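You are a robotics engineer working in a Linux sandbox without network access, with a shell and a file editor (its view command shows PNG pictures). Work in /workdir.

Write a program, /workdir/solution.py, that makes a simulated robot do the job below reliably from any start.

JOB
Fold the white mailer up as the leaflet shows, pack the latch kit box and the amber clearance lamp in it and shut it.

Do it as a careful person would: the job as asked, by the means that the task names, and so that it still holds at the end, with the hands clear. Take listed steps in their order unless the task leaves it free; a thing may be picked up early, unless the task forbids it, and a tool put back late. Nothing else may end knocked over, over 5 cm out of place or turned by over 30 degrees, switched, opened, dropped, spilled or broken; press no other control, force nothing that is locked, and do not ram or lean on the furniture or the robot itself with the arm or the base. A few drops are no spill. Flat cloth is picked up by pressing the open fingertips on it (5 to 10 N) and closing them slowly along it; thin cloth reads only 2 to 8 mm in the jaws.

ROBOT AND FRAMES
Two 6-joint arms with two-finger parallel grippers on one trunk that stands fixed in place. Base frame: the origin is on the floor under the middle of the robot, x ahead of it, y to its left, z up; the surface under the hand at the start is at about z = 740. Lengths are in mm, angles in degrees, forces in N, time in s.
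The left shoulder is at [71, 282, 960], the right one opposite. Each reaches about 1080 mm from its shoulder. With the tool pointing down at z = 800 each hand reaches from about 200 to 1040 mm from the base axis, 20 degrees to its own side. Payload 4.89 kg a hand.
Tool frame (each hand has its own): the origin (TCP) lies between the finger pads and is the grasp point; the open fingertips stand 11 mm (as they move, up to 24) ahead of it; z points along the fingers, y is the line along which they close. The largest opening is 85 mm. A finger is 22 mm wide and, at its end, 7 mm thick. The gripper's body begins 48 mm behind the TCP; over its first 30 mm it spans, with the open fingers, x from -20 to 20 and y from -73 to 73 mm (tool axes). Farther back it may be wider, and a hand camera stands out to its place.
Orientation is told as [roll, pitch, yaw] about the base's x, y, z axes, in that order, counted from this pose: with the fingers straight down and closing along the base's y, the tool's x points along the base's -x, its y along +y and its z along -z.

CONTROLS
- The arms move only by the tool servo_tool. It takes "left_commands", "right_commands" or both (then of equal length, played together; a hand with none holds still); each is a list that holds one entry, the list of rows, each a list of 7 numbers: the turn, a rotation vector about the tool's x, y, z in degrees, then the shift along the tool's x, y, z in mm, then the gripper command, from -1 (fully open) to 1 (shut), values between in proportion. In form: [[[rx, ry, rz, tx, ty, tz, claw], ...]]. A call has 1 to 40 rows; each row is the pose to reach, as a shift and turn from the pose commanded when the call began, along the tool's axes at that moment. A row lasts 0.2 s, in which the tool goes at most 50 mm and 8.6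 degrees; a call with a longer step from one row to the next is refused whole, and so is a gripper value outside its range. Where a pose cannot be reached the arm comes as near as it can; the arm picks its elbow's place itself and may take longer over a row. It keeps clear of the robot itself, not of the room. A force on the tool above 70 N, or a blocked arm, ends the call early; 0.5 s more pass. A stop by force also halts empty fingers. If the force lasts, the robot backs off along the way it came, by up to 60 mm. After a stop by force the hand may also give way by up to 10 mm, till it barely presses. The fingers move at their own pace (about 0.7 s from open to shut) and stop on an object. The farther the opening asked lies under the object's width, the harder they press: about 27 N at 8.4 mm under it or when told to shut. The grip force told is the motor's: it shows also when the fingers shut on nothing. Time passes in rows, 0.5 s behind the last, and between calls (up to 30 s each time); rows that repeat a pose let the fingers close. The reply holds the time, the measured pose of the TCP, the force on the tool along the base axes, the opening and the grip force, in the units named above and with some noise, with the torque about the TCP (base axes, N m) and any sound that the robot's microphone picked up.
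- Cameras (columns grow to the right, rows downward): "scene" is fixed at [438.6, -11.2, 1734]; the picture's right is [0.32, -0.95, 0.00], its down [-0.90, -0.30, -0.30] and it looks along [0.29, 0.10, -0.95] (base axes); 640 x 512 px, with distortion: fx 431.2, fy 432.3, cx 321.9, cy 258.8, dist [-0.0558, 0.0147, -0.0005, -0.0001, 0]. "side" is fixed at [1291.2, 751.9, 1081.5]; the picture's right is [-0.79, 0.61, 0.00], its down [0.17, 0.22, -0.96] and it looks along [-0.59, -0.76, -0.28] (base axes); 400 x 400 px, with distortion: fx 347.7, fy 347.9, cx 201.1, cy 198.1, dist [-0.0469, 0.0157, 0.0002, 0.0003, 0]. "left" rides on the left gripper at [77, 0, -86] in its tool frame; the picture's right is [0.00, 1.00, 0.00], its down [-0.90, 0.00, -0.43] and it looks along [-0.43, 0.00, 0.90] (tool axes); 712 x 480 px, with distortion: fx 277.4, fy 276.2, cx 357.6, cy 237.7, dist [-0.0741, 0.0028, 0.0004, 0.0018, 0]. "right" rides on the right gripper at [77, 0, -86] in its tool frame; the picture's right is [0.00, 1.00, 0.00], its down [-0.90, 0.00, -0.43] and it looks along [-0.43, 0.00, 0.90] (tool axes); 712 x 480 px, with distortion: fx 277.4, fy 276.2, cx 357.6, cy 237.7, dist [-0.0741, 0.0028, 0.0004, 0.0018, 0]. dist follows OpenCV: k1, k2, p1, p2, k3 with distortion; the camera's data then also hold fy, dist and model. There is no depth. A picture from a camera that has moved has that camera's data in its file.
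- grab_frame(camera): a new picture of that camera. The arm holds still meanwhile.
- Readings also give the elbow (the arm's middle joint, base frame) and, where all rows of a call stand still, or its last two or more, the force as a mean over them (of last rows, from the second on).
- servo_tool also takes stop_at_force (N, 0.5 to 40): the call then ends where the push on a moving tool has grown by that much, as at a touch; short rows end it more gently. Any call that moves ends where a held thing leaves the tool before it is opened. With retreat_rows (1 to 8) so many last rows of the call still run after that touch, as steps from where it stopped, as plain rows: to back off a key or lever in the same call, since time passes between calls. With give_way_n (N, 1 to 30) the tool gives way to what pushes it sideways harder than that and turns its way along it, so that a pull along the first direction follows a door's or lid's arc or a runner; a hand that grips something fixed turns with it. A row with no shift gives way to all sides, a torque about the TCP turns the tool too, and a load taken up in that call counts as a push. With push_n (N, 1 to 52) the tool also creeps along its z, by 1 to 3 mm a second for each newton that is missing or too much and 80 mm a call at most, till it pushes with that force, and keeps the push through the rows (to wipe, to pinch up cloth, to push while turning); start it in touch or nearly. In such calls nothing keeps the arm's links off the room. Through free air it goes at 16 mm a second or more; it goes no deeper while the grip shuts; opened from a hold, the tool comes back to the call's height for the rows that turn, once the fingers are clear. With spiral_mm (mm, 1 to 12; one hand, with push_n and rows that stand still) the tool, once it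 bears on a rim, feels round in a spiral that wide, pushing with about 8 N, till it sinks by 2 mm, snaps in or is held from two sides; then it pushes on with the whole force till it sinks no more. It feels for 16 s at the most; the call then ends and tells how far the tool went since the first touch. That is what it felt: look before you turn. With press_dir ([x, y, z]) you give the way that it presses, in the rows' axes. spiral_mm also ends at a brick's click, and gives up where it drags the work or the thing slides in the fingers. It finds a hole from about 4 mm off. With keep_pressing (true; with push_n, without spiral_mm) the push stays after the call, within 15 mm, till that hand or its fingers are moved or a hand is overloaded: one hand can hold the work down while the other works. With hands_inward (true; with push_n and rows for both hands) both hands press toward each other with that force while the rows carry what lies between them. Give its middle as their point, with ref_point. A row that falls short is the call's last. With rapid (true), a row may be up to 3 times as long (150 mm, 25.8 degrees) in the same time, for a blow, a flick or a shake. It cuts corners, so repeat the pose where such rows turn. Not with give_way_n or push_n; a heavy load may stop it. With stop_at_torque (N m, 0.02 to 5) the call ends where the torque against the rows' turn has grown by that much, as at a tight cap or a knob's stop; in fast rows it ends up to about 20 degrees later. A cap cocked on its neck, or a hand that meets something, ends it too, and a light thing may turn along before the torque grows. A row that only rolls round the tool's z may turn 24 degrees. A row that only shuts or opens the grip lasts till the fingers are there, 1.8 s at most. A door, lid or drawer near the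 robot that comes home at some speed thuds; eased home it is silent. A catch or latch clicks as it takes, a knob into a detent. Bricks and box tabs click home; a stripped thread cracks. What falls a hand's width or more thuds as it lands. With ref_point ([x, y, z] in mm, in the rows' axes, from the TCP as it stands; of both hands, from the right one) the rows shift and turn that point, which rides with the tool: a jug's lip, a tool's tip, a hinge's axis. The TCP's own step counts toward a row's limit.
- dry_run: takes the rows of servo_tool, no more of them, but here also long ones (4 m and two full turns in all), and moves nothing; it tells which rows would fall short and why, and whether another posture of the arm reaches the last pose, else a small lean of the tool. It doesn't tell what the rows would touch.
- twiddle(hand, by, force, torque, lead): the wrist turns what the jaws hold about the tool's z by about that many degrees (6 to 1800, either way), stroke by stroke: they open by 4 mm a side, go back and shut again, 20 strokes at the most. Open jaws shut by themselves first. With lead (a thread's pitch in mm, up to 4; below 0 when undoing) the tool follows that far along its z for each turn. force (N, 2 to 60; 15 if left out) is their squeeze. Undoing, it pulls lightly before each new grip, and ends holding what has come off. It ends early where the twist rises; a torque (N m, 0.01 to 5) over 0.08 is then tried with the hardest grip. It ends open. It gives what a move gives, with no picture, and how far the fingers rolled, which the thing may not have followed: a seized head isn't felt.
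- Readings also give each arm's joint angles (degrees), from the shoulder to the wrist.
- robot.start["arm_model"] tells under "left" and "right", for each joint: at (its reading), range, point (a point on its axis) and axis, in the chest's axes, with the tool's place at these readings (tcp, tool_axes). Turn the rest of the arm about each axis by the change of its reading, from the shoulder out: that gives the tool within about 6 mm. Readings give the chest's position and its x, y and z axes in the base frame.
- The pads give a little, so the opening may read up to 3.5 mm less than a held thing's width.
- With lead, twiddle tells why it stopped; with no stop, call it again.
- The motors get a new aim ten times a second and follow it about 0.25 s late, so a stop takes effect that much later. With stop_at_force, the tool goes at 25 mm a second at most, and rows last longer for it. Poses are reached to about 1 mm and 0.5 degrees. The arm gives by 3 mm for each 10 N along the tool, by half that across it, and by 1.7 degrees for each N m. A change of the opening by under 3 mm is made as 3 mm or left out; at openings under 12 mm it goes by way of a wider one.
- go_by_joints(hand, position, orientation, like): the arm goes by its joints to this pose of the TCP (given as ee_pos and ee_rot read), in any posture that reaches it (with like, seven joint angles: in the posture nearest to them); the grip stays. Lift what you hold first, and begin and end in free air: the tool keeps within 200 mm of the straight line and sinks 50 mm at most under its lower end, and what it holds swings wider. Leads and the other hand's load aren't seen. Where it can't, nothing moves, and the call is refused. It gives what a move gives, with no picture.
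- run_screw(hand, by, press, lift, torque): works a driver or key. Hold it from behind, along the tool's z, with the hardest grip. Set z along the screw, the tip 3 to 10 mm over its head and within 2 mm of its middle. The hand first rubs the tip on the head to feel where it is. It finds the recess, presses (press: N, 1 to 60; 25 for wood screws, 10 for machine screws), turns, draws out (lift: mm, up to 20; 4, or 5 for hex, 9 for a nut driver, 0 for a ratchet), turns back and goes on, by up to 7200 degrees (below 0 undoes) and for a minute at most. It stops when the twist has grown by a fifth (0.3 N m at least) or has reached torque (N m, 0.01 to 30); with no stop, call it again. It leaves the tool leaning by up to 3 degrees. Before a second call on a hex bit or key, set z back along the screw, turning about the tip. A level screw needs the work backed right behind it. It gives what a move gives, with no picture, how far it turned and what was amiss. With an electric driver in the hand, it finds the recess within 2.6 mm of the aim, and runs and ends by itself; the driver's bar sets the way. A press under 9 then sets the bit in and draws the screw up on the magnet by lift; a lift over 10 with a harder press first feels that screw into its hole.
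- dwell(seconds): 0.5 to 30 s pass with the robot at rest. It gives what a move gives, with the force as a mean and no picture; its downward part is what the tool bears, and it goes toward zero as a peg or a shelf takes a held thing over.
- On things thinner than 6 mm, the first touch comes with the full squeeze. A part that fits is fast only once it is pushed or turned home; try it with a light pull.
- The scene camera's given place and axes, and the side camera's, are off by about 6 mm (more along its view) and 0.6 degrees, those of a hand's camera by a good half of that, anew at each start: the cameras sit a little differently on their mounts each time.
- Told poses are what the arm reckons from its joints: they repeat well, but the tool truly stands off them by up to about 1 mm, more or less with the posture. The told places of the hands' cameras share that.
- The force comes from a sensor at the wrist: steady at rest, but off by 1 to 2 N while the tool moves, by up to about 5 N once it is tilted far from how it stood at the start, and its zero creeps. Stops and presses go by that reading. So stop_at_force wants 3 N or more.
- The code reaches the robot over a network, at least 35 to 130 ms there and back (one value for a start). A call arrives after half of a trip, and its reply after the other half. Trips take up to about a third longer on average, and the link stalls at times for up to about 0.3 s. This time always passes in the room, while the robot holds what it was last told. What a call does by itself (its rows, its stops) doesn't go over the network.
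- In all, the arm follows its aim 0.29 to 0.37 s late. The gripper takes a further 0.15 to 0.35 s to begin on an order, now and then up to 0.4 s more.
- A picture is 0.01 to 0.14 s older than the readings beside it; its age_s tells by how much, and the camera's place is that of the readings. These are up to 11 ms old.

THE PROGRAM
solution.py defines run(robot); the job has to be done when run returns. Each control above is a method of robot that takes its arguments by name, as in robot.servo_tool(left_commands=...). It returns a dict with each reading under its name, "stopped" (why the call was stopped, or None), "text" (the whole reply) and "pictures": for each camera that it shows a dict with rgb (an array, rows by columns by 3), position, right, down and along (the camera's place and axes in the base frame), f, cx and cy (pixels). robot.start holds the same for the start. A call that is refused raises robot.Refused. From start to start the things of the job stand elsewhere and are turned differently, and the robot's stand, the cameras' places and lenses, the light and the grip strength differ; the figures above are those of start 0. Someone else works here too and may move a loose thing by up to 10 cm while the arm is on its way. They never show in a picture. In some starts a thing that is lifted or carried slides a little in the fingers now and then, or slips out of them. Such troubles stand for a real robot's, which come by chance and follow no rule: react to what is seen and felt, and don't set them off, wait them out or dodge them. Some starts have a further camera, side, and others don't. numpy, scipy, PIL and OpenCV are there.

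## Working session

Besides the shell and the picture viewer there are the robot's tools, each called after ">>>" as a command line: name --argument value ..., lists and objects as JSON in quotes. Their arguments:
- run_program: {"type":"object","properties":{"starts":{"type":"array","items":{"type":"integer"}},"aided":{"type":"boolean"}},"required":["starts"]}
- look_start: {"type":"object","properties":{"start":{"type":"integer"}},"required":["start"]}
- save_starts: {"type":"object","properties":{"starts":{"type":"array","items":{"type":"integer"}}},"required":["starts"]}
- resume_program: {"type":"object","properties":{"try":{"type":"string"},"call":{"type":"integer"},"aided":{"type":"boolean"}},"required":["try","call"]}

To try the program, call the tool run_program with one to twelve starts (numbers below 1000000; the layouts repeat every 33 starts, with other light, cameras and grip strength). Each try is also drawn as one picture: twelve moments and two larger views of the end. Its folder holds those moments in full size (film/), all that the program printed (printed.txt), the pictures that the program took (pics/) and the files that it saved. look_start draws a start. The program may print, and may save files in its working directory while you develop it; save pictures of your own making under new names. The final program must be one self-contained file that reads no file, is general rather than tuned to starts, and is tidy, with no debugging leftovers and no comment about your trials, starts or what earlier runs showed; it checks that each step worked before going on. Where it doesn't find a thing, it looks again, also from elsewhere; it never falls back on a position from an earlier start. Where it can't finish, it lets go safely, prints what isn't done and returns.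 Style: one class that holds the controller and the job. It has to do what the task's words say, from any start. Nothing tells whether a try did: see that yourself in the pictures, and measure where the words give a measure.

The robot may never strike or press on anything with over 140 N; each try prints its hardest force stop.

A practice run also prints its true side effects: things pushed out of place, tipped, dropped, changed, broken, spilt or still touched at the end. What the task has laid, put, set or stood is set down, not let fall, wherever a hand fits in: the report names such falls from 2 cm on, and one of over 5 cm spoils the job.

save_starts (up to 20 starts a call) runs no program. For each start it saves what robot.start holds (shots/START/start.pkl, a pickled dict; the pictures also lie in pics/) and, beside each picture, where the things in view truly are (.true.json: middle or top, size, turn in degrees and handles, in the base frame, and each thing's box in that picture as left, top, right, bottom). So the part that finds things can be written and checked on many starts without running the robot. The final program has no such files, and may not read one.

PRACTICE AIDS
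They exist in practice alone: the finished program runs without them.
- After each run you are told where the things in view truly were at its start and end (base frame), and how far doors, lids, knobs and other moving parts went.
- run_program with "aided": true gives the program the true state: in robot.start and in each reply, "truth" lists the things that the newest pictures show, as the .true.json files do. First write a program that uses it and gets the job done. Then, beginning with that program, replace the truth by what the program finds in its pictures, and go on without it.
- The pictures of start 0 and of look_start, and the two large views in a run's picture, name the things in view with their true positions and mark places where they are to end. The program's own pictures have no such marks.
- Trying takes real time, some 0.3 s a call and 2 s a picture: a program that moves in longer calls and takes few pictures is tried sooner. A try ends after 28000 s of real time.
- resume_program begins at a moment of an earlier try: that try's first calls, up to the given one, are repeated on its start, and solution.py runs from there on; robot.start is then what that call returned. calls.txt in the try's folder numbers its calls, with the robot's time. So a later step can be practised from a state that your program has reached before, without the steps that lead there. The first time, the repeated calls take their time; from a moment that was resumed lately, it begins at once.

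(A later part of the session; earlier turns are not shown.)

```bash
cd /workdir && sed -n 330,800p main.py
```

```text
    def back_off(self, side):
        """Lets go and takes a hand up and away from the mailer, wherever it is."""
        self.carrying = None
        tip, axes, _ = self.pose(side)
        if tip[2] < 240:
            self.grip(side, min(85, self.opening(side) + 12))
            back = tip - 40 * axes[:, 2]
            x, y, z = back if self.reaches(side, (back, axes, self.gap[side])) else tip
            out = side * max(side * x, 200) if any(self.folds.values()) else x
            high = max(z, 110)
            self.move(side, (vec(x, y, z),), (vec(x, y, high),), (vec(out, y, high),), (vec(out, y, 250),))

    def restore(self):
        """Finds the mailer anew and slides it back if it has left its place."""
        self.survey()
        way, turn = self.displacement()
        if np.linalg.norm(way) > 30 or abs(turn) > 8:
            self.slide()
        self.both(READY)

    def leave(self):
        """Leaves the work safely: the working hand first, then the one that holds the mailer."""
        first = -self.holding[0] if self.holding else 1
        self.holding = None
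        for step in ((self.put_back,), (self.back_off, first), (self.back_off, -first), (self.stand, CLEAR)):
            self.safely(*step)

    # ---------------------------------------------------------------- seeing

    def chart_blank(self):
        """Draws the flat blank's map of panel numbers, and sets points along the outlines of the panels."""
        self.chart = np.full((1000, 1000), -1., 'f4')
        marks = []
        for number, (*_, outline) in enumerate(PANELS.values()):
            corners = vec(*outline)
            cv2.fillPoly(self.chart, [np.int32(corners * 2 + (500, 300))], number)
            sense = np.sign(cv2.contourArea(corners.astype('f4'), True))
            for a, b in zip(corners, np.roll(corners, -1, 0)):
                length, (dx, dy) = np.linalg.norm(b - a), unit(b - a) * sense
                for k in span(0, 1, 4 / length)[1:-1]:
                    marks.append((number, *(a + k * (b - a)), 0, dy, -dx, 0))
        marks = vec(*marks)
        self.mark_panel, self.mark_at, self.mark_out = marks[:, 0].astype(int), marks[:, 1:4], marks[:, 4:]
        self.mark_cut = self.panel_at(self.mark_at + 1.2 * self.mark_out) < 0
        self.swings = np.eye(len(PANELS), dtype=bool)
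        for number, (parent, *_) in enumerate(PANELS.values()):
            if parent:
                self.swings[number] |= self.swings[NAMES.index(parent)]

    def panel_at(self, flat):
        column, row = np.clip(flat[:, :2] * 2 + (500, 300), 0, 999).astype(int).T
        return self.chart[row, column]

    @staticmethod
    def fold_up(folds):
        """Each panel's turn and shift, from the flat blank to the mailer with these crease angles."""
        placed = {None: (np.eye(3), HALF_CARD * Z)}
        for name, (parent, pivot, axis, _) in PANELS.items():
            (turn, shift), own = placed[parent], rot(axis, folds[name])
            placed[name] = turn @ own, shift + turn @ (pivot - own @ pivot)
        return [np.array(part) for part in zip(*[placed[name] for name in PANELS])]

    def look(self, camera):
        """A new picture with maps of how white each pixel is against the brown bench, how bright, how like a thing."""
        view = dict(self.robot.grab_frame(camera=camera)['pictures'][camera], camera=camera)
        red, _, blue = cv2.split(cv2.GaussianBlur(view['rgb'].astype('f4'), (0, 0), 0.7) + 1)
        tint, lit = blue / red, red > 0.5 * np.percentile(red, 80)
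        neutral = np.percentile(tint[lit], 92)
        bench = lit & (tint < 0.8 * neutral) & (tint > 0.45 * neutral)
        brown, level = (np.median(part[bench]) if bench.any() else 1. for part in (tint, red))
        view.update({'white': (blue - brown * red) / level, 'bright': red / level, 'tint': tint / brown,
                     KIT: np.float32((tint > 2.4 * brown) & (blue > 0.25 * level)
                                     | (tint > 1.75 * brown) & (blue > 0.6 * level)),
                     LAMP: np.float32((tint < 0.55 * brown) & (red > 0.5 * level)
                                      | (red - blue > 1.55 * (1 - brown) * level) & (tint < brown))})
        return view

    def eye(self, view):
        """The camera's place and its axes (as rows) in the mailer's frame, with its mount's error taken out."""
        mount = self.mounts[view['camera']]
        axes = vec(view['right'], view['down'], view['along'])
        return self.local(view['position'] + mount[:3] @ axes), rot(mount[3:], -1) @ axes @ self.axes

    def read(self, view, points, *maps):
        """The maps' values where these points show; not a number outside the picture."""
        eye, axes = self.eye(view)
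        x, y, depth = np.moveaxis((points - eye) @ axes.T, -1, 0)
        depth = np.maximum(depth, 1.)
        x, y = x / depth, y / depth
        (k1, k2, p1, p2, k3), r2 = view.get('dist', [0] * 5), x * x + y * y
        radial = 1 + r2 * (k1 + r2 * (k2 + r2 * k3))
        u = view['cx'] + view['f'] * (x * radial + 2 * p1 * x * y + p2 * (r2 + 2 * x * x))
        v = view['cy'] + view.get('fy', view['f']) * (y * radial + 2 * p2 * x * y + p1 * (r2 + 2 * y * y))
        u, v = (np.where(r2 < 3, part, -9).astype('f4') for part in (u, v))
        return [cv2.remap(view[name], u, v, cv2.INTER_LINEAR, borderValue=np.nan) for name in maps]

    def first_hit(self, eye, points, turns, shifts):
        """The panel that the ray from the eye through each point meets first, or -1."""
        nearest, which = np.full(len(points), np.inf), np.full(len(points), -1)
        for number, (turn, shift) in enumerate(zip(turns, shifts)):
            start, rays = (eye - shift) @ turn, (points - eye) @ turn
            reach = (np.sign(start[2]) * HALF_CARD - start[2]) / (rays[:, 2] + 1e-9)
            hit = (self.panel_at(start + reach[:, None] * rays) == number) & (reach > 0) & (reach < nearest)
            nearest[hit], which[hit] = reach[hit], number
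        return which

    def match(self, view, folds, reach, chosen=slice(None)):
        """Seeks the white faces' rims where they should show: against the bench, or along a cut edge of the card.

        Gives for each point with a rim within `reach`: its panel, place, direction across the rim, millimetres per
        pixel and the rim's offset. Then, at how many points bench shows instead of card, and card instead of bench.
        """
        eye, axes = self.eye(view)
        turns, shifts = self.fold_up(folds)
        panel, cut = self.mark_panel[chosen], self.mark_cut[chosen]
        points = np.einsum('nij,nj->ni', turns[panel], self.mark_at[chosen]) + shifts[panel]
        out = np.einsum('nij,nj->ni', turns[panel], self.mark_out[chosen])
        face = turns[panel][:, :, 2]
        face = face * np.sign(np.sum(face * (eye - points), 1))[:, None]
        points = points + HALF_CARD * face
        across = unit(np.cross(points - eye, np.cross(face, out)) + 1e-9)
        across *= np.sign(np.sum(across * out, 1))[:, None]
        depth = np.maximum((points - eye) @ axes[2], 1.)
        pixel = depth ** 1.5 / np.linalg.norm(points - eye, axis=1) ** 0.5 / view['f']
        inner, outer, beyond = (self.first_hit(eye, points + across * way[:, None], turns, shifts)
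                                for way in (-2.5 * pixel, 2.5 * pixel, 2.5 * pixel + 2.5))
        cut_shows = cut & (-2 * HALF_CARD * np.sum(face * across, 1) > 2 * pixel)
        free = (outer < 0) & (beyond < 0)
        shows = (inner == panel) & (depth > 40) & (free | cut_shows)
        panel, points, across, pixel, free = (part[shows] for part in (panel, points, across, pixel, free))
        if not len(panel):
            return (panel, points, across, pixel, pixel), 0, 0
        ways = pixel[:, None] * np.arange(-25, 26)
        white, bright = self.read(view, points[:, None] + across[:, None] * ways[..., None], 'white', 'bright')
        inside, outside = (white[:, :-4] + white[:, 1:-3]) / 2, (white[:, 3:-1] + white[:, 4:]) / 2
        before, drop, after = ((inside - outside)[:, k:k + 45] for k in range(3))
        rim = (drop >= before) & (drop > after) & (inside[:, 1:-1] > 0.1) & (bright[:, 5:-1] > 0.3)
        rim &= drop > np.where(free, 0.4, 0.2)[:, None] * inside[:, 1:-1]
        ways = ways[:, 3:-3] + pixel[:, None] * (after - before) / np.maximum(4 * drop - 2 * (before + after), 1e-6)
        ways = np.where(rim & (np.abs(ways) < np.maximum(reach, 1.2 * pixel)[:, None]), ways, np.inf)
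        offset = ways[np.arange(len(ways)), np.abs(ways).argmin(1)]
        bare = (np.abs(white[:, 19:23]) < 0.05).all(1) & (bright[:, 21] > 0.5)
        covered = free & (white[:, 23:31] > 0.15).all(1)
        found = np.isfinite(offset)
        return [part[found] for part in (panel, points, across, pixel, offset)], (bare & ~found).sum(), covered.sum()

    def fit(self, views, reaches=(10, 6, 3, 2, 2), without=None, calibrate=False, within=1.):
        """Fits the mailer's place and loose creases, and on request the cameras' mounts, to the pictures.

        What swings with the crease `without` is left out. If the mailer does not sit well, or its place is not
        sure to `within` millimetres, nothing is changed.
        """
        before = self.origin, self.yaw, self.folds, self.mounts
        bent = self.swings @ [angle != 0 for angle in self.folds.values()]
        loose = bent & [name not in self.locked for name in NAMES]
        chosen = ~self.swings[self.mark_panel, NAMES.index(without)] if without else slice(None)
        mounts = np.repeat((3.5, 0.4, 3.5, 0.4, 8, 0.7), 3) * (1 if calibrate else 1e-4)
        spread = np.r_[30, 30, 10, np.where(loose, 3., 0.3)[1:], mounts]
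        total = np.zeros(len(spread))
        for reach in reaches:
            normal, pull, hits, misses = np.diag(spread ** -2), -total / spread ** 2, 0, 0
            for view in views:
                (panel, points, across, pixel, offset), bare, _ = self.match(view, self.folds, reach, chosen)
                hits, misses = hits + len(panel), misses + bare
                slopes = self.slopes(view, panel, points, across)
                weight = 0.3 / (0.5 + (0.5 * pixel) ** 2) / (1 + (offset / np.maximum(reach / 3, pixel / 2)) ** 2)
                normal += slopes.T @ (slopes * weight[:, None])
                pull += slopes.T @ (offset * weight)
            change = np.linalg.solve(normal, pull)
            total += change
            self.origin, self.yaw = self.origin + self.axes[:, :2] @ change[:2], self.yaw + change[2]
            self.folds = {name: self.folds[name] + more for name, more in zip(NAMES, np.r_[0, change[3:]])}
            self.mounts = {camera: self.mounts[camera] + more
                           for camera, more in zip(self.mounts, change[-18:].reshape(3, 6) * calibrate)}
        doubt = np.sqrt(np.diag(np.linalg.inv(normal))[:3])
        self.folds = {name: (self.folds if free else before[2])[name] for name, free in zip(NAMES, loose)}
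        self._fitted(self.folds, hits, misses, doubt, total)
        if hits > 40 and misses < 0.25 * hits and (doubt < within * vec(1, 1, 0.6)).all():
            return True
        self.origin, self.yaw, self.folds, self.mounts = before
        return False

    def slopes(self, view, panel, points, across):
        """How far rim points move across their rim with the mailer's place, each crease and each camera's mount."""
        (eye, axes), (turns, shifts) = self.eye(view), self.fold_up(self.folds)
        columns = [across[:, :2], np.radians(np.cross(points, across)[:, 2])]
        for number, (_, pivot, axis, _) in list(enumerate(PANELS.values()))[1:]:
            moment = np.cross(points - turns[number] @ pivot - shifts[number], across) @ turns[number] @ axis
            columns.append(np.radians(moment) * self.swings[panel, number])
        mount = -np.c_[across @ axes.T, np.radians(np.cross(points - eye, across) @ axes.T)]
        return np.column_stack(columns + [mount * (camera == view['camera']) for camera in self.mounts])

    def bench_plane(self, centre, half, cell, height=0.):
        """A square of points at one height, as rows along y and columns along x."""
        x, y = np.meshgrid(*[np.arange(-half, half + 1, cell) + middle for middle in centre[:2]])
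        return np.dstack([x, y, np.full_like(x, height)])

    def search(self, view, cell=4.):
        """Looks for the mailer's outline all over the bench in front of the robot."""
        plane = self.bench_plane(self.local(BENCH), 600, cell)
        white, bright = self.read(view, plane, 'white', 'bright')
        signs = np.float32(white > 0.12) - np.float32((np.abs(white) < 0.06) & (bright > 0.4))
        eye, (turns, shifts) = self.eye(view)[0], self.fold_up(self.folds)
        corners = [np.c_[outline, np.zeros(len(outline))] @ turn.T + shift
                   for (*_, outline), turn, shift in zip(PANELS.values(), turns, shifts)]
        best = -np.inf,
        for yaw in np.arange(-180, 180, 3.):
            shadow = np.zeros((161, 161), 'f4')
            for points in corners:
                points = eye + (points @ rot(Z, yaw).T - eye) * eye[2] / (eye[2] - points[:, 2:])
                cv2.fillPoly(shadow, [np.int32(np.round(points[:, :2] / cell + 80))], 1)
            ring = cv2.dilate(shadow, np.ones((9, 9))) - shadow
            scores = cv2.matchTemplate(signs, shadow / shadow.sum() - ring / ring.sum(), cv2.TM_CCORR)
            _, score, _, (column, row) = cv2.minMaxLoc(scores)
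            if score > best[0]:
                best = score, yaw, plane[row + 80, column + 80]
        self._note('search', best)
        if best[0] > 1:
            self.origin, self.yaw = self.origin + self.axes @ best[2], self.yaw + best[1]
        return best[0] > 1

    def survey(self):
        """Finds the mailer anew, wherever it is: from above with the arms out of the way, else from close by."""
        for spots, camera in ((CLEAR, 'scene'), (CLEAR, 'scene'), (LOOKOUTS, 'left'), (LOOKOUTS, 'right')):
            self.stand(spots)
            view = self.look(camera)
            if self.search(view):
                self.fit([view])
                return view
        raise RuntimeError('the mailer is not to be seen')

    def locate(self, without=None):
        """Brings the mailer's place up to date, and gives the pictures that were used."""
        views = [self.look(camera) for camera in self.mounts]
        if self.fit(views, without=without) or self.fit(views, (20, 14, 10, 6, 3, 2), without):
            return views
        raise RuntimeError('the mailer is not where it was')

    def check(self, name, expected, least, most, otherwise=()):
        """Tells whether the pictures show a crease at rest between these angles; in doubt it looks from elsewhere.

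        `otherwise` holds the angles that other creases take if this one falls short.
        """
        self.folds[name] = expected
        views, angles = self.locate(name), span(0, most, 2.5)
        shapes = [{**self.folds, **dict(otherwise if angle < least else ()), name: angle} for angle in angles]
        for side in (*[side for side in HAND if not self.holding or side != self.holding[0]], None):
            scores = [sum(len(rims[0]) - (bare + covered) / 2
                          for rims, bare, covered in (self.match(view, shape, 2.) for view in views))
                      for shape in shapes]
            scores = np.convolve(np.pad(scores, 1, 'edge'), (0.25, 0.5, 0.25), 'valid')
            lead = scores[angles >= least].max() - scores[angles < least].max()
            self._scanned(name, angles, scores, lead)
            if lead > 5 or not side:
                break
            self.work(side, PEEK, hold=3)
            views.append(self.look(HAND[side]))
            self.withdraw(side)
        self.folds = shapes[scores.argmax()]
        self.fit(views)
        return lead > 0

    def spot(self, view, thing, centre, half, cell, bottom=0.):
        """The middle and the long direction of a thing whose underside is at `bottom`, or None.

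        Its coloured part is an upright prism, so its footprint is what shows in colour at both of its heights,
        once print and glints are bridged. A thing on the bench has bench round it.
        """
        def square(size):
            return np.ones((2 * int(size / 2 / cell) + 1,) * 2)

        planes = [self.bench_plane(centre, half, cell, bottom + height) for height in THINGS[thing]['heights']]
        masks = [np.uint8(self.read(view, plane, thing)[0] > 0.5) for plane in planes]
        ring = vec(*[(62 * cos(angle), 62 * sin(angle), 0) for angle in range(0, 360, 10)])
        for glint in (6, 32, 56):
            mask = np.minimum(*[cv2.morphologyEx(mask, cv2.MORPH_CLOSE, square(glint)) for mask in masks])
            best = 13 + 4 * cell, None
            for contour in cv2.findContours(cv2.morphologyEx(mask, cv2.MORPH_OPEN, square(6)),
                                            cv2.RETR_EXTERNAL, cv2.CHAIN_APPROX_SIMPLE)[0]:
                middle, size, angle = cv2.minAreaRect(contour)
                middle, angle = vec(*(planes[0][0, 0, :2] + vec(*middle) * cell), 0), angle + 90 * (size[1] > size[0])
                misfit = np.abs((np.sort(size)[::-1] + 1) * cell - THINGS[thing]['size']).sum()
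                self._note('blob', thing, (np.sort(size)[::-1] + 1) * cell) if misfit < 40 else 0
                if misfit < best[0] and cv2.contourArea(contour) > 0.6 * np.prod(size):
                    if bottom or np.mean(np.abs(self.read(view, middle + ring[None], 'tint')[0] - 1) < 0.25) > 0.35:
                        best = misfit, (middle, vec(cos(angle), sin(angle), 0))
            if best[1]:
                return best[1]

    def slippage(self, view, thing, tip):
        """How far a thing that is held for packing has moved, by the lower edge of its near end, which cannot glare."""
        strip = self.bench_plane(tip, 70, 1., tip[2] - 3.5 + THINGS[thing]['heights'][0])[:71, 62:79]
        overhang = 70 - np.argmax((self.read(view, strip, thing)[0] > 0.5).mean(1) > 0.5)
        self._note('overhang', overhang)
        return overhang - THINGS[thing]['size'][0] / 2

    def find(self, thing):
        """Looks for a thing on the bench: as the arms stand, then with them out of the way, then from close by."""
        for spots in (None, CLEAR, LOOKOUTS):
            if spots:
                self.stand(spots)
            sightings = (self.spot(self.look(camera), thing, self.local(BENCH), 560, 2.)
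                         for camera in ('scene', 'left', 'right'))
            seen = next(filter(None, sightings), None)
            if spots is LOOKOUTS:
                self.stand(CLEAR)
            if seen:
                return seen
        raise RuntimeError(f'the {thing} is not to be seen')

    # ---------------------------------------------------------------- laying the blank ready

    def align(self, views, within):
        """Finds out how the cameras sit on their mounts, from a survey of the flat blank and close views of it."""
        self.mounts = {camera: np.zeros(6) for camera in self.mounts}
        self.search(views[1])
        return self.fit(views, (34, 24, 16, 10, 6, 3, 2, 2), calibrate=True, within=within)

    def choose_place(self):
        """Picks a place for the folding: in good reach of both hands, with free bench all round."""
        overview = self.survey()
        self.stand(LOOKOUTS)
        if not self.align([overview, self.look('left'), self.look('right')], within=5.):
            self.survey()
        self.stand(CLEAR)
        view, cell, yaw = self.look('scene'), 4., -105.
        plane = self.bench_plane(self.local(BENCH), 680, cell)
        tint, bright = self.read(view, plane, 'tint', 'bright')
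        free = np.uint8((np.abs(tint - 1) < 0.2) & (bright > 0.4))
        loose = np.uint8(self.panel_at(plane.reshape(-1, 3)).reshape(free.shape) >= 0)
        for thing in THINGS:
            seen = self.spot(view, thing, self.local(BENCH), 560, 2.)
            loose |= np.linalg.norm(plane - seen[0], axis=2) < 50 if seen else False
        free = cv2.morphologyEx(free | cv2.dilate(loose, np.ones((7, 7))), cv2.MORPH_CLOSE, np.ones((5, 5)))
        room = cv2.distanceTransform(free, cv2.DIST_L2, 5) * cell
        needs = vec((-240, 0, 35), (-228, -50, 15), (-50, -145, 35), (-140, -100, 20), (240, 0, 60), (78, 275, 55),
                    (175, 190, 90), (*THINGS[LAMP]['aside'], 60))
        places = self.bench_plane(vec(640, 20), 80, 5., self.origin[2]).reshape(-1, 3)
        spots = self.local(places[:, None] + needs * (1, 1, 0) @ rot(Z, yaw).T)
        column, row = np.moveaxis(np.round((spots - plane[0, 0])[..., :2] / cell).astype(int), -1, 0)
        lack = np.maximum(needs[:, 2] - room[row, column], 0)
        cost = (lack ** 2).sum(1) + 0.03 * ((places[:, :2] - (650, 0)) ** 2).sum(1)
        self.goal = places[cost.argmin()], yaw
        self._note('goal', self.goal, lack[cost.argmin()])
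        return True

    def aside(self, thing):
        """Where a thing may wait beside the chosen place."""
        place, yaw = self.goal
        return self.local(place + rot(Z, yaw) @ vec(*THINGS[thing]['aside'], 0)) * (1, 1, 0)

    def clear_lamp(self):
        """Lays the lamp out of the way, pointing at the right arm."""
        place = self.aside(LAMP)
        self.pick(LAMP, self.find(LAMP))
        self.move(1, (place + self.pose(1)[0][2] * Z, self.pitched(self.home(1, place), 20)), step=25)
        self.set_down(LAMP, place + 7 * Z, 22)
        self.shift(1, 75 * Z, hold=2)
        seen = self.spot(self.look('right'), LAMP, place, 170, 1.) or self.find(LAMP)
        return np.linalg.norm(seen[0] - place) < 50

    def displacement(self):
        """The shift and the turn that would take the mailer to the chosen place."""
        place, yaw = self.goal
        return self.local(place) * (1, 1, 0), (yaw - self.yaw + 180) % 360 - 180

    def slide(self):
        """Slides the mailer to the chosen place under both hands' fingertips, which also feel the blank's height."""
        for passes in range(7):
            self.survey()
            way, turn = self.displacement()
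            self._note('drag', way, turn)
            if passes and np.linalg.norm(way) < 12 and abs(turn) < 3:
                return True
            turn, near, flat = np.clip(1.15 * turn, -55, 55), -X @ self.axes, not any(self.folds.values())
            right = rot(Z, -turn / 2) @ (-Y @ self.axes)
            axes, tips = {side: aim(Z + 0.2 * side * right + 0.15 * near, near) for side in HAND}, {}
            for side, hand in HAND.items():
                spot = vec(90 * side, -10, 63) if f'{hand} outer wall' in self.locked else vec(180 * side, 0, 0)
                tips[side] = (40 * Y + 130 * side * right if flat else spot) + Z * (HALF_CARD + sag(axes[side]))
            self.play({side: [(tips[side] + 110 * Z, axes[side], 0), (tips[side] + 25 * Z,)] for side in HAND})
            self.play({side: [(tips[side] + 5 * Z,)] for side in HAND}, step=8)
            if not all([self.press(side, 10) for side in HAND]):
                raise RuntimeError('the fingers do not reach the mailer')
            if flat:
                self.origin = self.origin + Z * np.mean([self.pose(side, True)[0][2] - tips[side][2] for side in HAND])
            self._log('pressed')
            tips = {side: self.pose(side)[0] for side in HAND}
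            self.play({side: [(1.1 * way * k + rot(Z, turn * k ** 1.5) @ tips[side],) for k in span(0, 1, 0.04)]
                       for side in HAND}, hold=2)
            self._log('dragged')
            self.play({side: [(self.pose(side)[0] + 100 * Z,)] for side in HAND})
        return False

    def calibrate(self):
        """Aligns the cameras finely, from the poses in which they will watch the folding."""
        views = [self.survey()]
        for pose in ((vec(130, 0, 220), aim(lean(25, 60), -Y), 85), (vec(125, 30, 140), aim(lean(8), X), 85), READY):
            self.both(pose, hold=3)
            views += [self.look(hand) for hand in HAND.values()]
        self.calibrated = self.align(views, within=1.)
        self.goal = self.origin, self.yaw
        return self.calibrated

    # ---------------------------------------------------------------- folding

    def break_crease(self, side, edge, out, radius, camera, arc, newtons):
        """Leans a fingertip on a panel's free edge and takes the edge up with it, round the crease, through `arc`."""
        rest, angle = max(arc[0], 0), arc[1]
        raised = radius * sin(rest)
        start = vec(*edge, 0) + out * (12 + min(raised, 6) - radius * (1 - cos(rest)))
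        self.move(side, (start + 60 * Z, aim(Z, camera), 0), (start + 25 * Z,))
        self.move(side, (start + max(2, raised - 14) * Z,), step=8, hold=2)
        zero, bench = self.force(side), 0.
        if raised < 12:
            self.press(side, 3, first=2.5, feel=1.)
            bench = self.pose(side, True)[0][2]
            self.move(side, (start + Z * (bench - 0.3),))
        if bench > 1.8 or not self.press(side, newtons, -out, first=5., feel=1.5):
            raise RuntimeError('the finger does not find the edge of the card')
        self._note('edge', self.pose(side, True)[0] @ out - 6.5 - vec(*edge, 0) @ out, bench, rest)
        self.shift(side, 1.5 * Z - 0.5 * out, hold=2)
        self._log('edge')
        lack = np.clip(newtons - (self.force(side) - zero) @ out, 0, 6)
        pivot = self.pose(side)[0] - 1.5 * Z - out * lack / 3 - hinged(0, out, rest, radius)[0]
        angles = np.r_[np.degrees(vec(2, 4, 7) / radius), span(np.degrees(11 / radius), angle - rest, 400 / radius)]
        self.move(side, *[(hinged(pivot - 0.03 * a * out, out, rest + a, radius)[0],) for a in angles], hold=2)
        self._log('arc')

    def overbend(self, side, path, back):
        """Pushes a panel along `path`, lets the crease set, and follows the panel back over the last `back` poses."""
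        self.work(side, *path, hold=2)
        self._log('over', 1)
        self.last = self.robot.dwell(seconds=8)
        self.work(side, *path[:-back - 1:-1])

    @staticmethod
    def back_wall_pose(angle, inward=0.):
        """Behind the right wing, or `inward` on the way from there to the back wall, which is raised by `angle`."""
        radius = np.interp(inward, (0.4, 1), (np.interp(angle, (50, 110), (128, 108)), 48))
        pivot = vec(np.interp(inward, (0, 0.5), (108, 50)), 54, HALF_CARD)
        return against(*hinged(pivot, Y, angle, radius), aim(lean(np.interp(inward, (0, 0.6), (60, 10))), Z))

    def raise_back_wall(self):
        """Tips the floor up against the held back wall and lays it down again, so a finger fits under the lid."""
        rest = self.folds['back wall']
        if rest < 13:
            self.hold(1, 'back wall')
            self._now('back 1', 'base front back rfe lfe rout lout rtop ltop rin lin')
            self.break_crease(-1, (-35, -117.5), -Y, 171, -X, (rest, 56), 10)
            self.shift(-1, 0 * Z, hold=10)
            self.move(-1, (self.pose(-1)[0] + vec(0, -25, -8),), (vec(-35, -105, 100),), (vec(-35, -135, 70),),
                      (vec(0, -130, 130),), (vec(0, -38, 75), aim(lean(48, -90), -X)))
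            self.move(1, (self.pose(1)[0] + 20 * Z,), (vec(100, 88, 68),))
            self.move(-1, *[(vec(0, 57 - 101 * cos(a), 7.7 + 101 * sin(a)),) for a in span(30, 1, 5)])
            self.holding = -1, 'tipped floor'
            self.press(-1, 25)
            self.withdraw(1, (vec(175, 88, 110),))
            if not self.check('back wall', 20, 13, 60):
                return False
        else:
            self.hold(-1, 'floor')
        self._now('back 2', 'back lid rwing lwing rbe lbe flap')
        (x, y, _), axes = self.back_wall_pose(20)
        self.move(1, (vec(175, 100, 100), axes), (vec(175, y, 60),), (vec(175, y, 16),), (vec(x, y, 16),))
        path = [self.back_wall_pose(angle) for angle in span(20, 130, 6)]
        path += [self.back_wall_pose(130 + 8 * k, k) for k in span(0.1, 1, 0.1)]
        path += [self.back_wall_pose(angle, 1) for angle in span(142, 166, 4)]
        self.overbend(1, path, len(path) - 9)
        self.withdraw(1, (self.pose(1)[0] + 70 * X,))
```

```bash
cd /workdir && sed -n 800,1272p main.py
```

```text
        self.withdraw(1, (self.pose(1)[0] + 70 * X,))
        self.folds.update({'lid': -5, 'left back ear': -23, 'right back ear': -23})
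        return self.check('back wall', 88, 75, 100)

    def break_front_wall(self):
        self.hold(-1, 'floor')
        self._now('front 1', 'front')
        self.move(1, (vec(150, -130, 100), aim(Z, X)))
        self.break_crease(1, (-23, -117.5), -Y, 63, X, (self.folds['front wall'], 56), 12)
        tip = self.pose(1)[0] - 45 * Y
        self.withdraw(1, (tip,), (vec(100, tip[1], 110),))
        return self.check('front wall', 26, 19, 60)

    @staticmethod
    def front_wall_pose(angle):
        point, normal = hinged(vec(-50, -54, HALF_CARD), -Y, angle, np.interp(angle, (60, 125, 160), (46, 52, 44)))
        tip, axes = against(point, normal, aim(lean(np.interp(angle, (80, 137), (50, 10)), -90), X))
        return vec(*tip[:2], max(tip[2], 7.)), axes

    def raise_front_wall(self):
        self.hold(-1, 'side flap')
        self._now('front 2', 'front lfe rfe')
        path = [self.front_wall_pose(angle) for angle in span(15, 160, 8)]
        self.move(1, (vec(100, -145, 90), path[0][1]), (vec(-50, -145, 30),))
        self.move(1, (vec(-50, -140, 7),), step=10)
        self.overbend(1, path, 13)
        self.withdraw(1, (vec(-50, -110, 100),))
        self.folds.update({'left front ear': -18, 'right front ear': -18})
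        return self.check('front wall', 88, 75, 100)

    @staticmethod
    def ear_pose(end, angle):
        """Outside an ear of the upright front (-1) or back (1) wall. It is pushed low down, lest the wall give."""
        if end > 0:
            forward = np.interp(angle, (20, 45, 110), (-8, 0, 32))
            outward = np.interp(angle, (20, 60, 125), (50, 54, 20))
        else:
            forward, outward = np.interp(angle, (40, 90), (15, 7)), 18
        height, radius = np.interp(angle, (45, 90), (13, 26)), np.interp(angle, (45, 90), (41, 36))
        point = vec(90, 54 * end, height) + radius * (cos(angle) * X - sin(angle) * end * Y)
        return against(point, sin(angle) * X + cos(angle) * end * Y, rot(X, forward) @ aim(lean(outward), -Y))

    def fold_ear(self, side, end):
        self.hold(-side, 'side flap' if side > 0 else 'astride')
        self._now('ear', 'lr'[side > 0] + 'fb'[end > 0] + 'e')
        path = [self.ear_pose(end, angle) for angle in span(-30, 155, 10)]
        tip, axes = path[0]
        if end > 0:
            self.work(side, (vec(200, tip[1] + 20, 100), axes), (tip + vec(60, 20, 10),), (tip + 20 * Y,))
        else:
            self.work(side, (tip + vec(0, -20, 80), axes), (tip + vec(0, -20, 20),), (tip - 20 * Y,))
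        self.overbend(side, path, 10)
        self.withdraw(side, (path[10][0] + (vec(25, 0, 10) if end > 0 else vec(10, 0, 70)),))
        return self.check(f'{HAND[side]} {END[end]} ear', 87, 72, 100)

    def square_wall(self, end):
        """Folding the ears leaves a wall leaning out; the left hand stands it up again."""
        self.hold(1, 'astride')
        self._now('nudge', END[end])
        axes = rot(X, -15 * end) @ aim(lean(55 if end > 0 else 18), -Y)
        path = [against(*hinged(vec(68, 54 * end, HALF_CARD), end * Y, angle, 42), axes) for angle in span(62, 96, 8)]
        tip = path[0][0]
        way = [(vec(200, tip[1], 100), axes), (vec(160, tip[1], 50),)] if end > 0 else [(tip + 60 * Z, axes)]
        self.work(-1, *way, *path, hold=3)
        self.withdraw(-1, *path[::-1], *way[::-1])
        return self.check(f'{END[end]} wall', 89, 82, 95)

    def break_side(self, side):
        name = f'{HAND[side]} inner wall'
        self.hold(-side, 'astride' if side < 0 else 'inside')
        self._now('side 1', 'rin lin')
        self.break_crease(side, (225 * side, 0), X * side, 65, -Y, (self.folds[name], 58), 9)
        self.withdraw(side, (self.pose(side)[0] * (side, 1, 1) + 45 * X,))
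        return self.check(name, 23, 15, 55)

    def raise_side(self, side):
        """Stands the outer wall up from under the bent inner wall, and tips the inner wall over the ears."""
        self.hold(-side, 'astride' if side < 0 else 'ridge')
        crease, tip = FOOT + 69.8 * X, vec(206, -20, 7.5)
        for _ in range(3):
            self.work(side, (tip + vec(44, 0, 45), tilted(50)))
            self.work(side, (tip + 39 * X,), step=12, hold=1)
            self.work(side, (tip,), step=5, stop_at_force=12)
            self._log('under', 1)
            if not self.last['stopped']:
                break
            caught = self.pose(side)[0] * (side, 1, 1) - crease
            self.overbend(side, [(crease + rot(-Y, angle) @ caught,) for angle in span(0, 48, 6)], 5)
        else:
            raise RuntimeError('the finger does not get under the side wall')
        path = [against(*hinged(hinged(FOOT, X, angle, 69.8)[0], X, angle + 36, 42 + angle / 10), tilted(50))
                for angle in span(0, 64, 8)]
        self.overbend(side, path, 7)
        self.curl_side(side)
        self.folds.update({f'{HAND[side]} wall top': 45, f'{HAND[side]} inner wall': 25})
        return self.check(f'{HAND[side]} outer wall', 50, 38, 75)

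    def curl_side(self, side):
        """Pushes a side wall upright and presses its narrow top flat, so that this crease will bear the tabs down."""
        path = [against(*hinged(FOOT, X, angle, 54), tilted(np.interp(angle, (60, 90), (56, 45))))
                for angle in span(21, 91, 7)]
        self.work(side, *path, step=12, hold=2)
        self._log('outer', 1)
        path = []
        for angle in span(0, 65, 9):
            root = hinged(FOOT + 63 * Z, X, 90 + angle, 6.9)[0]
            point, normal = hinged(root, X, 112 + angle, np.interp(angle, (0, 60), (4, 8)))
            path.append(against(point - 2 * normal, normal, tilted(np.interp(angle, (0, 60), (30, 0)))))
        path += [(path[-1][0] - depth * Z,) for depth in (3, 6, 9)]
        self.overbend(side, path, len(path))
        self._log('top', 1)
        self.withdraw(side, (vec(170, -20, 70),))

    @staticmethod
    def astride(inner, outer, height, drop=0.):
        """The fingertips at these x, on either side of the right wall, with the outer one lower by `drop`."""
        axes = tilted(np.degrees(np.arctan2(drop, outer - inner)))
        return vec((inner + outer) / 2, -20, height - drop / 2), axes, np.hypot(outer - inner, drop)

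    def double_side(self, side):
        """Takes a curled side wall between the fingers, stands it up and turns its inner wall down.

        A light pinch brings the tabs over their slots, and wiping down the wall draws them in.
        """
        tip, axes, gap = self.astride(50, 97, 66, 10)
        turns = [rot(Y, 90 - angle) for angle in span(self.folds[f'{HAND[side]} outer wall'] - 8, 90, 6)]
        path = [(FOOT + turn @ (tip - FOOT), turn @ axes, gap) for turn in turns]
        tip, axes, _ = path[0]
        self.work(side, (tip - 90 * axes[:, 2], axes, gap))
        self._log('before', 1)
        self.work(side, path[0], step=8, hold=1)
        self._log('caught', 1)
        self.work(side, *path, step=8, hold=1)
        self._log('up', 1)
        self.work(side, *[self.astride(*way) for way in ((50, 97, 46), (60, 96, 36), (66, 96, 12))], step=3, hold=2)
        self._log('down', 1)
        for _ in range(3):
            if self.opening(side) > self.gap[side] + 8:
                break
            self.work(side, self.astride(81, 95.5, 18), step=1)
            self.work(side, self.astride(86.4, 94.6, 20), hold=4)
            self._log('shut', 1)
            if self.opening(side) < 12:
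                self.work(side, self.astride(86.4, 94.6, 7), step=1.5, hold=2)
                self._log('dragged', 1)
                self.work(side, self.astride(78, 102, 7), hold=2)
                self.withdraw(side, self.astride(78, 102, 100))
                return
            self.work(side, self.astride(70, 96, 12), step=2, hold=2)
        self.grip(side, min(85, self.opening(side) + 14))
        self.withdraw(side, (vec(100, -20, 140),))

    def lock_side(self, side):
        """Rolls a side wall over the ears and presses its two tabs into the floor's slots, where they click."""
        name, locked = f'{HAND[side]} outer wall', {f'{HAND[side]} {name}': angle for name, angle in LOCKED.items()}
        sprung = {f'{HAND[side]} wall top': 50, f'{HAND[side]} inner wall': 44}
        self.hold(-side, 'astride' if side < 0 else 'ridge')
        if self.folds[name] < 80:
            self.clicks = 0
        self.double_side(side)
        self.folds.update(locked)
        if not self.check(name, 89.6, 80, 92, sprung):
            return False
        self.work(side, self.astride(87, 87, 110), self.astride(87, 87, 80))
        self.work(side, self.astride(87, 87, 70), step=5)
        self.press(side, 26, first=2.)
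        if self.clicks < 2:
            self.press(side, 10, limit=5.)
        self._log('home', 1)
        self.withdraw(side, self.astride(87, 87, 100))
        if not self.check(name, 89.6, 80, 92, sprung) or self.clicks < 2:
            return False
        self.folds.update(locked)
        self.locked |= set(locked)
        return self.locate()

    # ---------------------------------------------------------------- packing

    def home(self, side, point):
        """The level direction from a point to the foot of an arm."""
        return unit((self.local(vec(60, -420 * side, 0)) - point) * (1, 1, 0))

    @staticmethod
    def pitched(way, angle):
        """Tool axes with the wrist and the camera towards a level direction."""
        return aim(cos(angle) * Z + sin(angle) * way, way)

    def grasp_axes(self, side, centre, along):
        """Tool axes for a grasp across a thing, pitched as for packing, or None if that is out of reach."""
        home = self.home(side, centre)
        axes = self.pitched(along * np.sign(along @ home), 20)
        tips = [centre + height * Z + margin * home for height, margin in ((80, 0), (80, 20), (7, 20), (7, -15))]
        return axes if self.reaches(side, *[(tip, axes, 70) for tip in tips]) else None

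    def drag(self, side, spot, by):
        """Bears on a thing's top above `spot` with the shut fingers and slides it along."""
        self.move(side, (spot + Z * (28 + sag(self.pose(side)[1])),))
        if self.press(side, 7, first=8.):
            self._log('on top')
            self.shift(side, by, step=5, hold=2)
            self._log('dragged')

    def draw_aside(self, thing, centre, along):
        """Slides a thing that lies too far or too near for a grasp to where it may wait."""
        side, way = THINGS[thing]['side'], self.aside(thing) - centre
        spot = centre + 20 * along * np.sign(along @ way)
        for angle in (0, 25, 48):
            axes = self.pitched(self.home(side, spot), angle)
            if self.reaches(side, *[(spot + height * Z, axes, 0) for height in (70, 10)]):
                break
        else:
            raise RuntimeError(f'the {thing} lies out of reach')
        self.move(side, (spot + 70 * Z, axes, 0))
        self.drag(side, spot, way)
        self.move(side, (self.pose(side)[0] + 20 * Z,), (self.pose(side)[0] + 70 * Z, None, 85), hold=2)

    def pick(self, thing, seen):
        """Takes a thing off the bench, once the hand's camera has seen it from right above."""
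        side, width, above = THINGS[thing]['side'], THINGS[thing]['width'], False
        for _ in range(7):
            centre, axes = seen[0], self.grasp_axes(side, *seen)
            if axes is None:
                self.draw_aside(thing, *seen)
            elif above:
                break
            else:
                self.move(side, (centre + 80 * Z, axes, 85), hold=2)
            seen = self.spot(self.look(HAND[side]), thing, self.pose(side)[0], 170, 1.) or self.find(thing)
            self._seen(thing, seen)
            above = axes is not None and np.linalg.norm(seen[0][:2] - self.pose(side)[0][:2]) < 15
        else:
            raise RuntimeError(f'the {thing} is not seen well enough')
        tip = centre + Z * (3 + sag(axes, width))
        self.move(side, (tip + 24 * Z, axes, width + 22))
        self.feel_to(side, tip)
        self.grip(side, width - 12)
        self._log('grip')
        if abs(self.opening(side) - width) > 7:
            raise RuntimeError(f'the {thing} is not between the fingers')
        self.carrying = thing
        self.shift(side, 25 * Z, step=12)

    def set_down(self, thing, tip, clearance):
        side = THINGS[thing]['side']
        self.feel_to(side, tip - 5 * Z, 5, slack=20)
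        self._log('down')
        self.carrying = None
        self.grip(side, THINGS[thing]['width'] + clearance)

    def look_in(self, thing):
        """The middle of a thing that lies on the mailer's floor, or None."""
        side = THINGS[thing]['side']
        for x in (THINGS[thing]['slot'], 65 * side):
            self.move(side, (vec(x, -22, 170), aim(Z, -Y), 85), hold=2)
            seen = self.spot(self.locate()[side > 0], thing, 0 * X, 120, 1., 2 * HALF_CARD)
            self._seen(thing, seen)
            if seen:
                break
        self.withdraw(side)
        return seen[0] if seen else None

    def fetch(self, thing):
        """Brings a thing low over the bench and sets it down in the mailer."""
        side, slot, gate = (THINGS[thing][key] for key in ('side', 'slot', 'gate'))
        seen = self.find(thing)
        self.work(side, (vec(260, -20, 140),))
        self.pick(thing, seen)
        self.fetched.add(thing)
        x, y, z = self.pose(side)[0]
        self.move(side, (vec(side * max(side * x, side * gate[0]), y, z),), (vec(*gate, z), PACKING), step=25, hold=2)
        if abs(self.slippage(self.locate()[side > 0], thing, self.pose(side, True)[0])) > 7:
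            raise RuntimeError(f'the {thing} has shifted in the fingers')
        place = vec(slot, 3.5, 7 + 2 * HALF_CARD)
        self.move(side, (vec(*gate, 90),), (vec(gate[0], 0, 90),), (vec(slot, 0, 90),), (place + vec(0, -2, 72),),
                  step=25)
        self.feel_to(side, place + 20 * Z, 5)
        self.set_down(thing, place, 7)
        self.move(side, (place + vec(0, -4, 30),), (vec(slot, -20, 100),))

    def pack(self, thing):
        """Packs a thing, unless it lies in the mailer already, and moves it clear of the wings' and the flap's way."""
        side, berth = THINGS[thing]['side'], vec(THINGS[thing]['berth'], 4, 0)
        self.release()
        at = self.look_in(thing) if thing in self.fetched else None
        if at is None:
            self.fetch(thing)
            at = self.look_in(thing)
        if at is not None and (np.abs(at - berth) > (9, 7, 1)).any():
            self.hold(-side, 'ridge')
            self.move(side, (at + vec(0, -15, 110), PACKING, 0))
            self.drag(side, at + 2 * HALF_CARD * Z, 1.08 * (berth - at))
            self.shift(side, vec(0, -20, 90))
            self.withdraw(side)
            self.release()
            at = self.look_in(thing)
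        return at is not None and (np.abs(at - berth) <= (9, 7, 1)).all()

    # ---------------------------------------------------------------- shutting

    @staticmethod
    def wing_pose(angle):
        point = vec(82, 57.5, 114) + 44 * (cos(angle) * X - sin(angle) * Y)
        axes = rot(X, np.interp(angle, (30, 150), (0, 24))) @ aim(lean(20), -Y)
        return against(point, sin(angle) * X + cos(angle) * Y, axes)

    def fold_wing(self, side):
        self.hold(-side, 'ridge')
        self._now('wing', 'lr'[side > 0] + 'wing')
        path = [self.wing_pose(angle) for angle in span(-15, 163, 10)]
        tip, axes = path[0]
        self.work(side, (vec(200, tip[1] + 10, 120), axes), (tip + 10 * Y,))
        self.overbend(side, path, 10)
        self.withdraw(side)
        return self.check(f'{HAND[side]} wing', 95, 87, 105)

    @staticmethod
    def flap_crease(lid):
        """The middle of the tuck flap's crease, with the lid turned forward from upright by `lid`."""
        return hinged(vec(0, 54, 64.4), Y, 90 + lid, 104.5)[0]

    @property
    def lid_lean(self):
        """How far the lid would be turned forward on an upright back wall, with the flap's crease where it is."""
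        return self.folds['lid'] + 1.6 * (self.folds['back wall'] - 90)

    def check_flap(self, expected, least):
        """The tuck flap stands too high to be seen from the waiting pose, so the left hand looks at it from above."""
        self.work(-1, (vec(170, -10, 240), *READY[1:]), ALOFT, hold=3)
        bent = self.check('tuck flap', expected, least, 85)
        self._note('lean', self.lid_lean, self.folds['tuck flap'], self.T.get('lid', {}).get('now', 0) + 1.6 * (self.T.get('back wall', {}).get('now', 90) - 90))
        self.withdraw(-1)
        return bent

    def twist_flap(self):
        """A push would only tip the lid, so the left hand pinches the tuck flap and twists it about its crease."""
        self.hold(1, 'ridge')
        self._now('flap', 'flap lid')
        path = []
        for angle in span(self.folds['tuck flap'], 88, 8):
            lid = self.lid_lean - (angle - self.folds['tuck flap']) / 8
            out = hinged(0, Y, 90 + lid + angle, 1.)[0]
            path.append((self.flap_crease(lid) + 35 * X + 26 * out, aim(out, X)))
        tip, axes = path[0]
        self.work(-1, (vec(170, -20, 255), axes), (tip - 60 * axes[:, 2], axes, 44))
        self.feel_to(-1, tip * (-1, 1, 1), 6)
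        self.grip(-1, 0)
        self._log('pinched')
        self.overbend(-1, path, 5)
        self.grip(-1, 30)
        tip, axes = path[-5]
        self.work(-1, (tip - 50 * axes[:, 2],), (vec(170, -30, 220),))
        return self.check_flap(50, 38)

    def press_flap(self):
        """Bends the tuck flap further, with the flat of the fingertips on its edge, which leaves the lid upright."""
        self.hold(1, 'ridge')
        self._now('press', 'flap lid')
        lid, path = self.lid_lean, []
        for angle in span(35, 120, 8):
            radius, behind = (58.5, 3) if lid + angle < 90 else (44.5, -11)
            point = hinged(self.flap_crease(lid), Y, 90 + lid + angle, radius)[0]
            path.append((point + vec(15, behind, HALF_CARD), aim(Z, -Y)))
        tip, axes = path[0]
        self.work(-1, (vec(150, -20, 250), axes), (tip + 25 * Z,))
        self.overbend(-1, path, len(path))
        self.work(-1, (tip + 25 * Z,))
        return self.check_flap(69, 60)

    def tuck_pose(self, lid, flap, radius, gap=None):
        """One fingertip on the tuck flap and, unless an opening is given, the other on the lid."""
        point, normal = hinged(self.flap_crease(lid), Y, 90 + lid + flap, radius)
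        _, front, height = point + normal * HALF_CARD
        gap = gap or 54 - ((height - 64.4) * sin(lid) - HALF_CARD) / cos(lid) - front
        return vec(15, front + gap / 2, height), aim(Z, X), gap

    def reopen(self):
        """Lifts a half shut lid from under its flap and bends it back, so that it stands up again."""
        self._now('reopen', 'flap lid')
        axes, path = aim(lean(60, -90), X), []
        for lid in span(40, -42, 8):
            point, normal = hinged(vec(0, 54, 64.4), Y, 90 + lid, 85)
            path.append(against(point, -normal, axes))
        self.work(-1, (vec(60, -150, 110), axes, 0), (vec(0, -140, 55),), (vec(0, -72, 55),), (vec(0, -64, 100),),
                  step=20)
        self.overbend(-1, path, 6)
        self.work(-1, (vec(0, -60, 170),), (vec(150, -60, 200),))
        self.folds['lid'] = -5
        return self.check_flap(50, 38)

    def shut(self):
        """The fingers straddle the flap's crease: one bends the flap in past the front wall, one lowers the lid."""
        self.release()
        self.hold(1, 'ridge')
        if self.folds['lid'] > 15 and not self.reopen() or self.folds['tuck flap'] < 60 and not self.press_flap():
            return False
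        self._now('shut', 'flap lid')
        tip, axes, gap = self.tuck_pose(self.lid_lean, 48, 44, 60)
        self.work(-1, (vec(150, -20, 250), axes), (tip + 40 * Z, axes, gap))
        self.work(-1, *[self.tuck_pose(self.lid_lean, flap, 40, gap) for flap in span(48, 112, 10)], hold=2)
        self._log('down', 1)
        path = [self.tuck_pose(lid, 115, 26) for lid in span(0, 70, 4)]
        self.grip(-1, path[0][2])
        self._log('narrow', 1)
        (_, y, _), axes, gap = path[-1]
        self.work(-1, *path, (vec(15, y, 70),), (vec(15, y, 67),), step=4, hold=2)
        self._log('in', 1)
        y += gap / 2 - 48
        self.work(-1, (vec(15, y + 3, 67), axes, 84), hold=3)
        self.work(-1, (vec(15, y, 62),), step=2, hold=2)
        self._log('low', 1)
        self.work(-1, (vec(15, y, 90),), (vec(18, -38, 90), axes, 0), hold=2)
        self.work(-1, (vec(18, -38, 68),), step=4)
        self.press(-1, 15)
        self._log('pressed', 1)
        self.withdraw(-1, (vec(18, -38, 110),))
        self.release()
        self.folds['tuck flap'] = 89
        return self.check('lid', 91, 85, 92, {'tuck flap': 43})

    # ---------------------------------------------------------------- the job

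    def plan(self):
        """The steps in the leaflet's order; each tells whether it worked."""
        steps = [('choose a place', self.choose_place), ('lay the lamp aside', self.clear_lamp),
                 ('lay the blank ready', self.slide), ('check the cameras', self.calibrate),
                 ('raise the back wall', self.raise_back_wall), ('bend the front wall', self.break_front_wall),
                 ('raise the front wall', self.raise_front_wall)]
        steps += [(f'fold the {HAND[side]} {END[end]} ear', self.fold_ear, side, end)
                  for side in (1, -1) for end in (1, -1)]
        steps += [(f'square the {END[end]} wall', self.square_wall, end) for end in END]
        for side, hand in HAND.items():
            steps += [(f'bend the {hand} wall', self.break_side, side),
                      (f'raise the {hand} wall', self.raise_side, side),
                      (f'lock the {hand} wall', self.lock_side, side)]
        steps += [(f'pack the {thing}', self.pack, thing) for thing in THINGS]
        steps += [(f'fold the {HAND[side]} wing', self.fold_wing, side) for side in (1, -1)]
        return steps + [('bend the tuck flap', self.twist_flap), ('fold the tuck flap', self.press_flap),
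                        ('shut the lid', self.shut)]

    def safely(self, step, *arguments):
        """What a step returns, or False if it runs into trouble."""
        try:
            return step(*arguments)
        except Exception as trouble:
            print('Trouble:', trouble)
            self._trouble()
            self.troubled = True
            return False

    def attempt(self, step, *arguments):
        """Tries a step. After any trouble the hands first let go and the mailer is found anew."""
        if self.troubled:
            self.leave()
            self.troubled = False
            if self.calibrated and self.safely(self.restore) is False:
                return False
        return self.safely(step, *arguments)

    def run(self):
        steps = self.plan()
        for number, (what, *step) in enumerate(steps):
            self._step(what)
            if not any(self.attempt(*step) for _ in range(5)):
                print('Not done:', ', '.join(what for what, *_ in steps[number:]))
                break
        else:
            print('The mailer is folded, packed and shut.')
        self._step('END')
        self.leave()


def run(robot):
    MailerJob(robot).run()
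```

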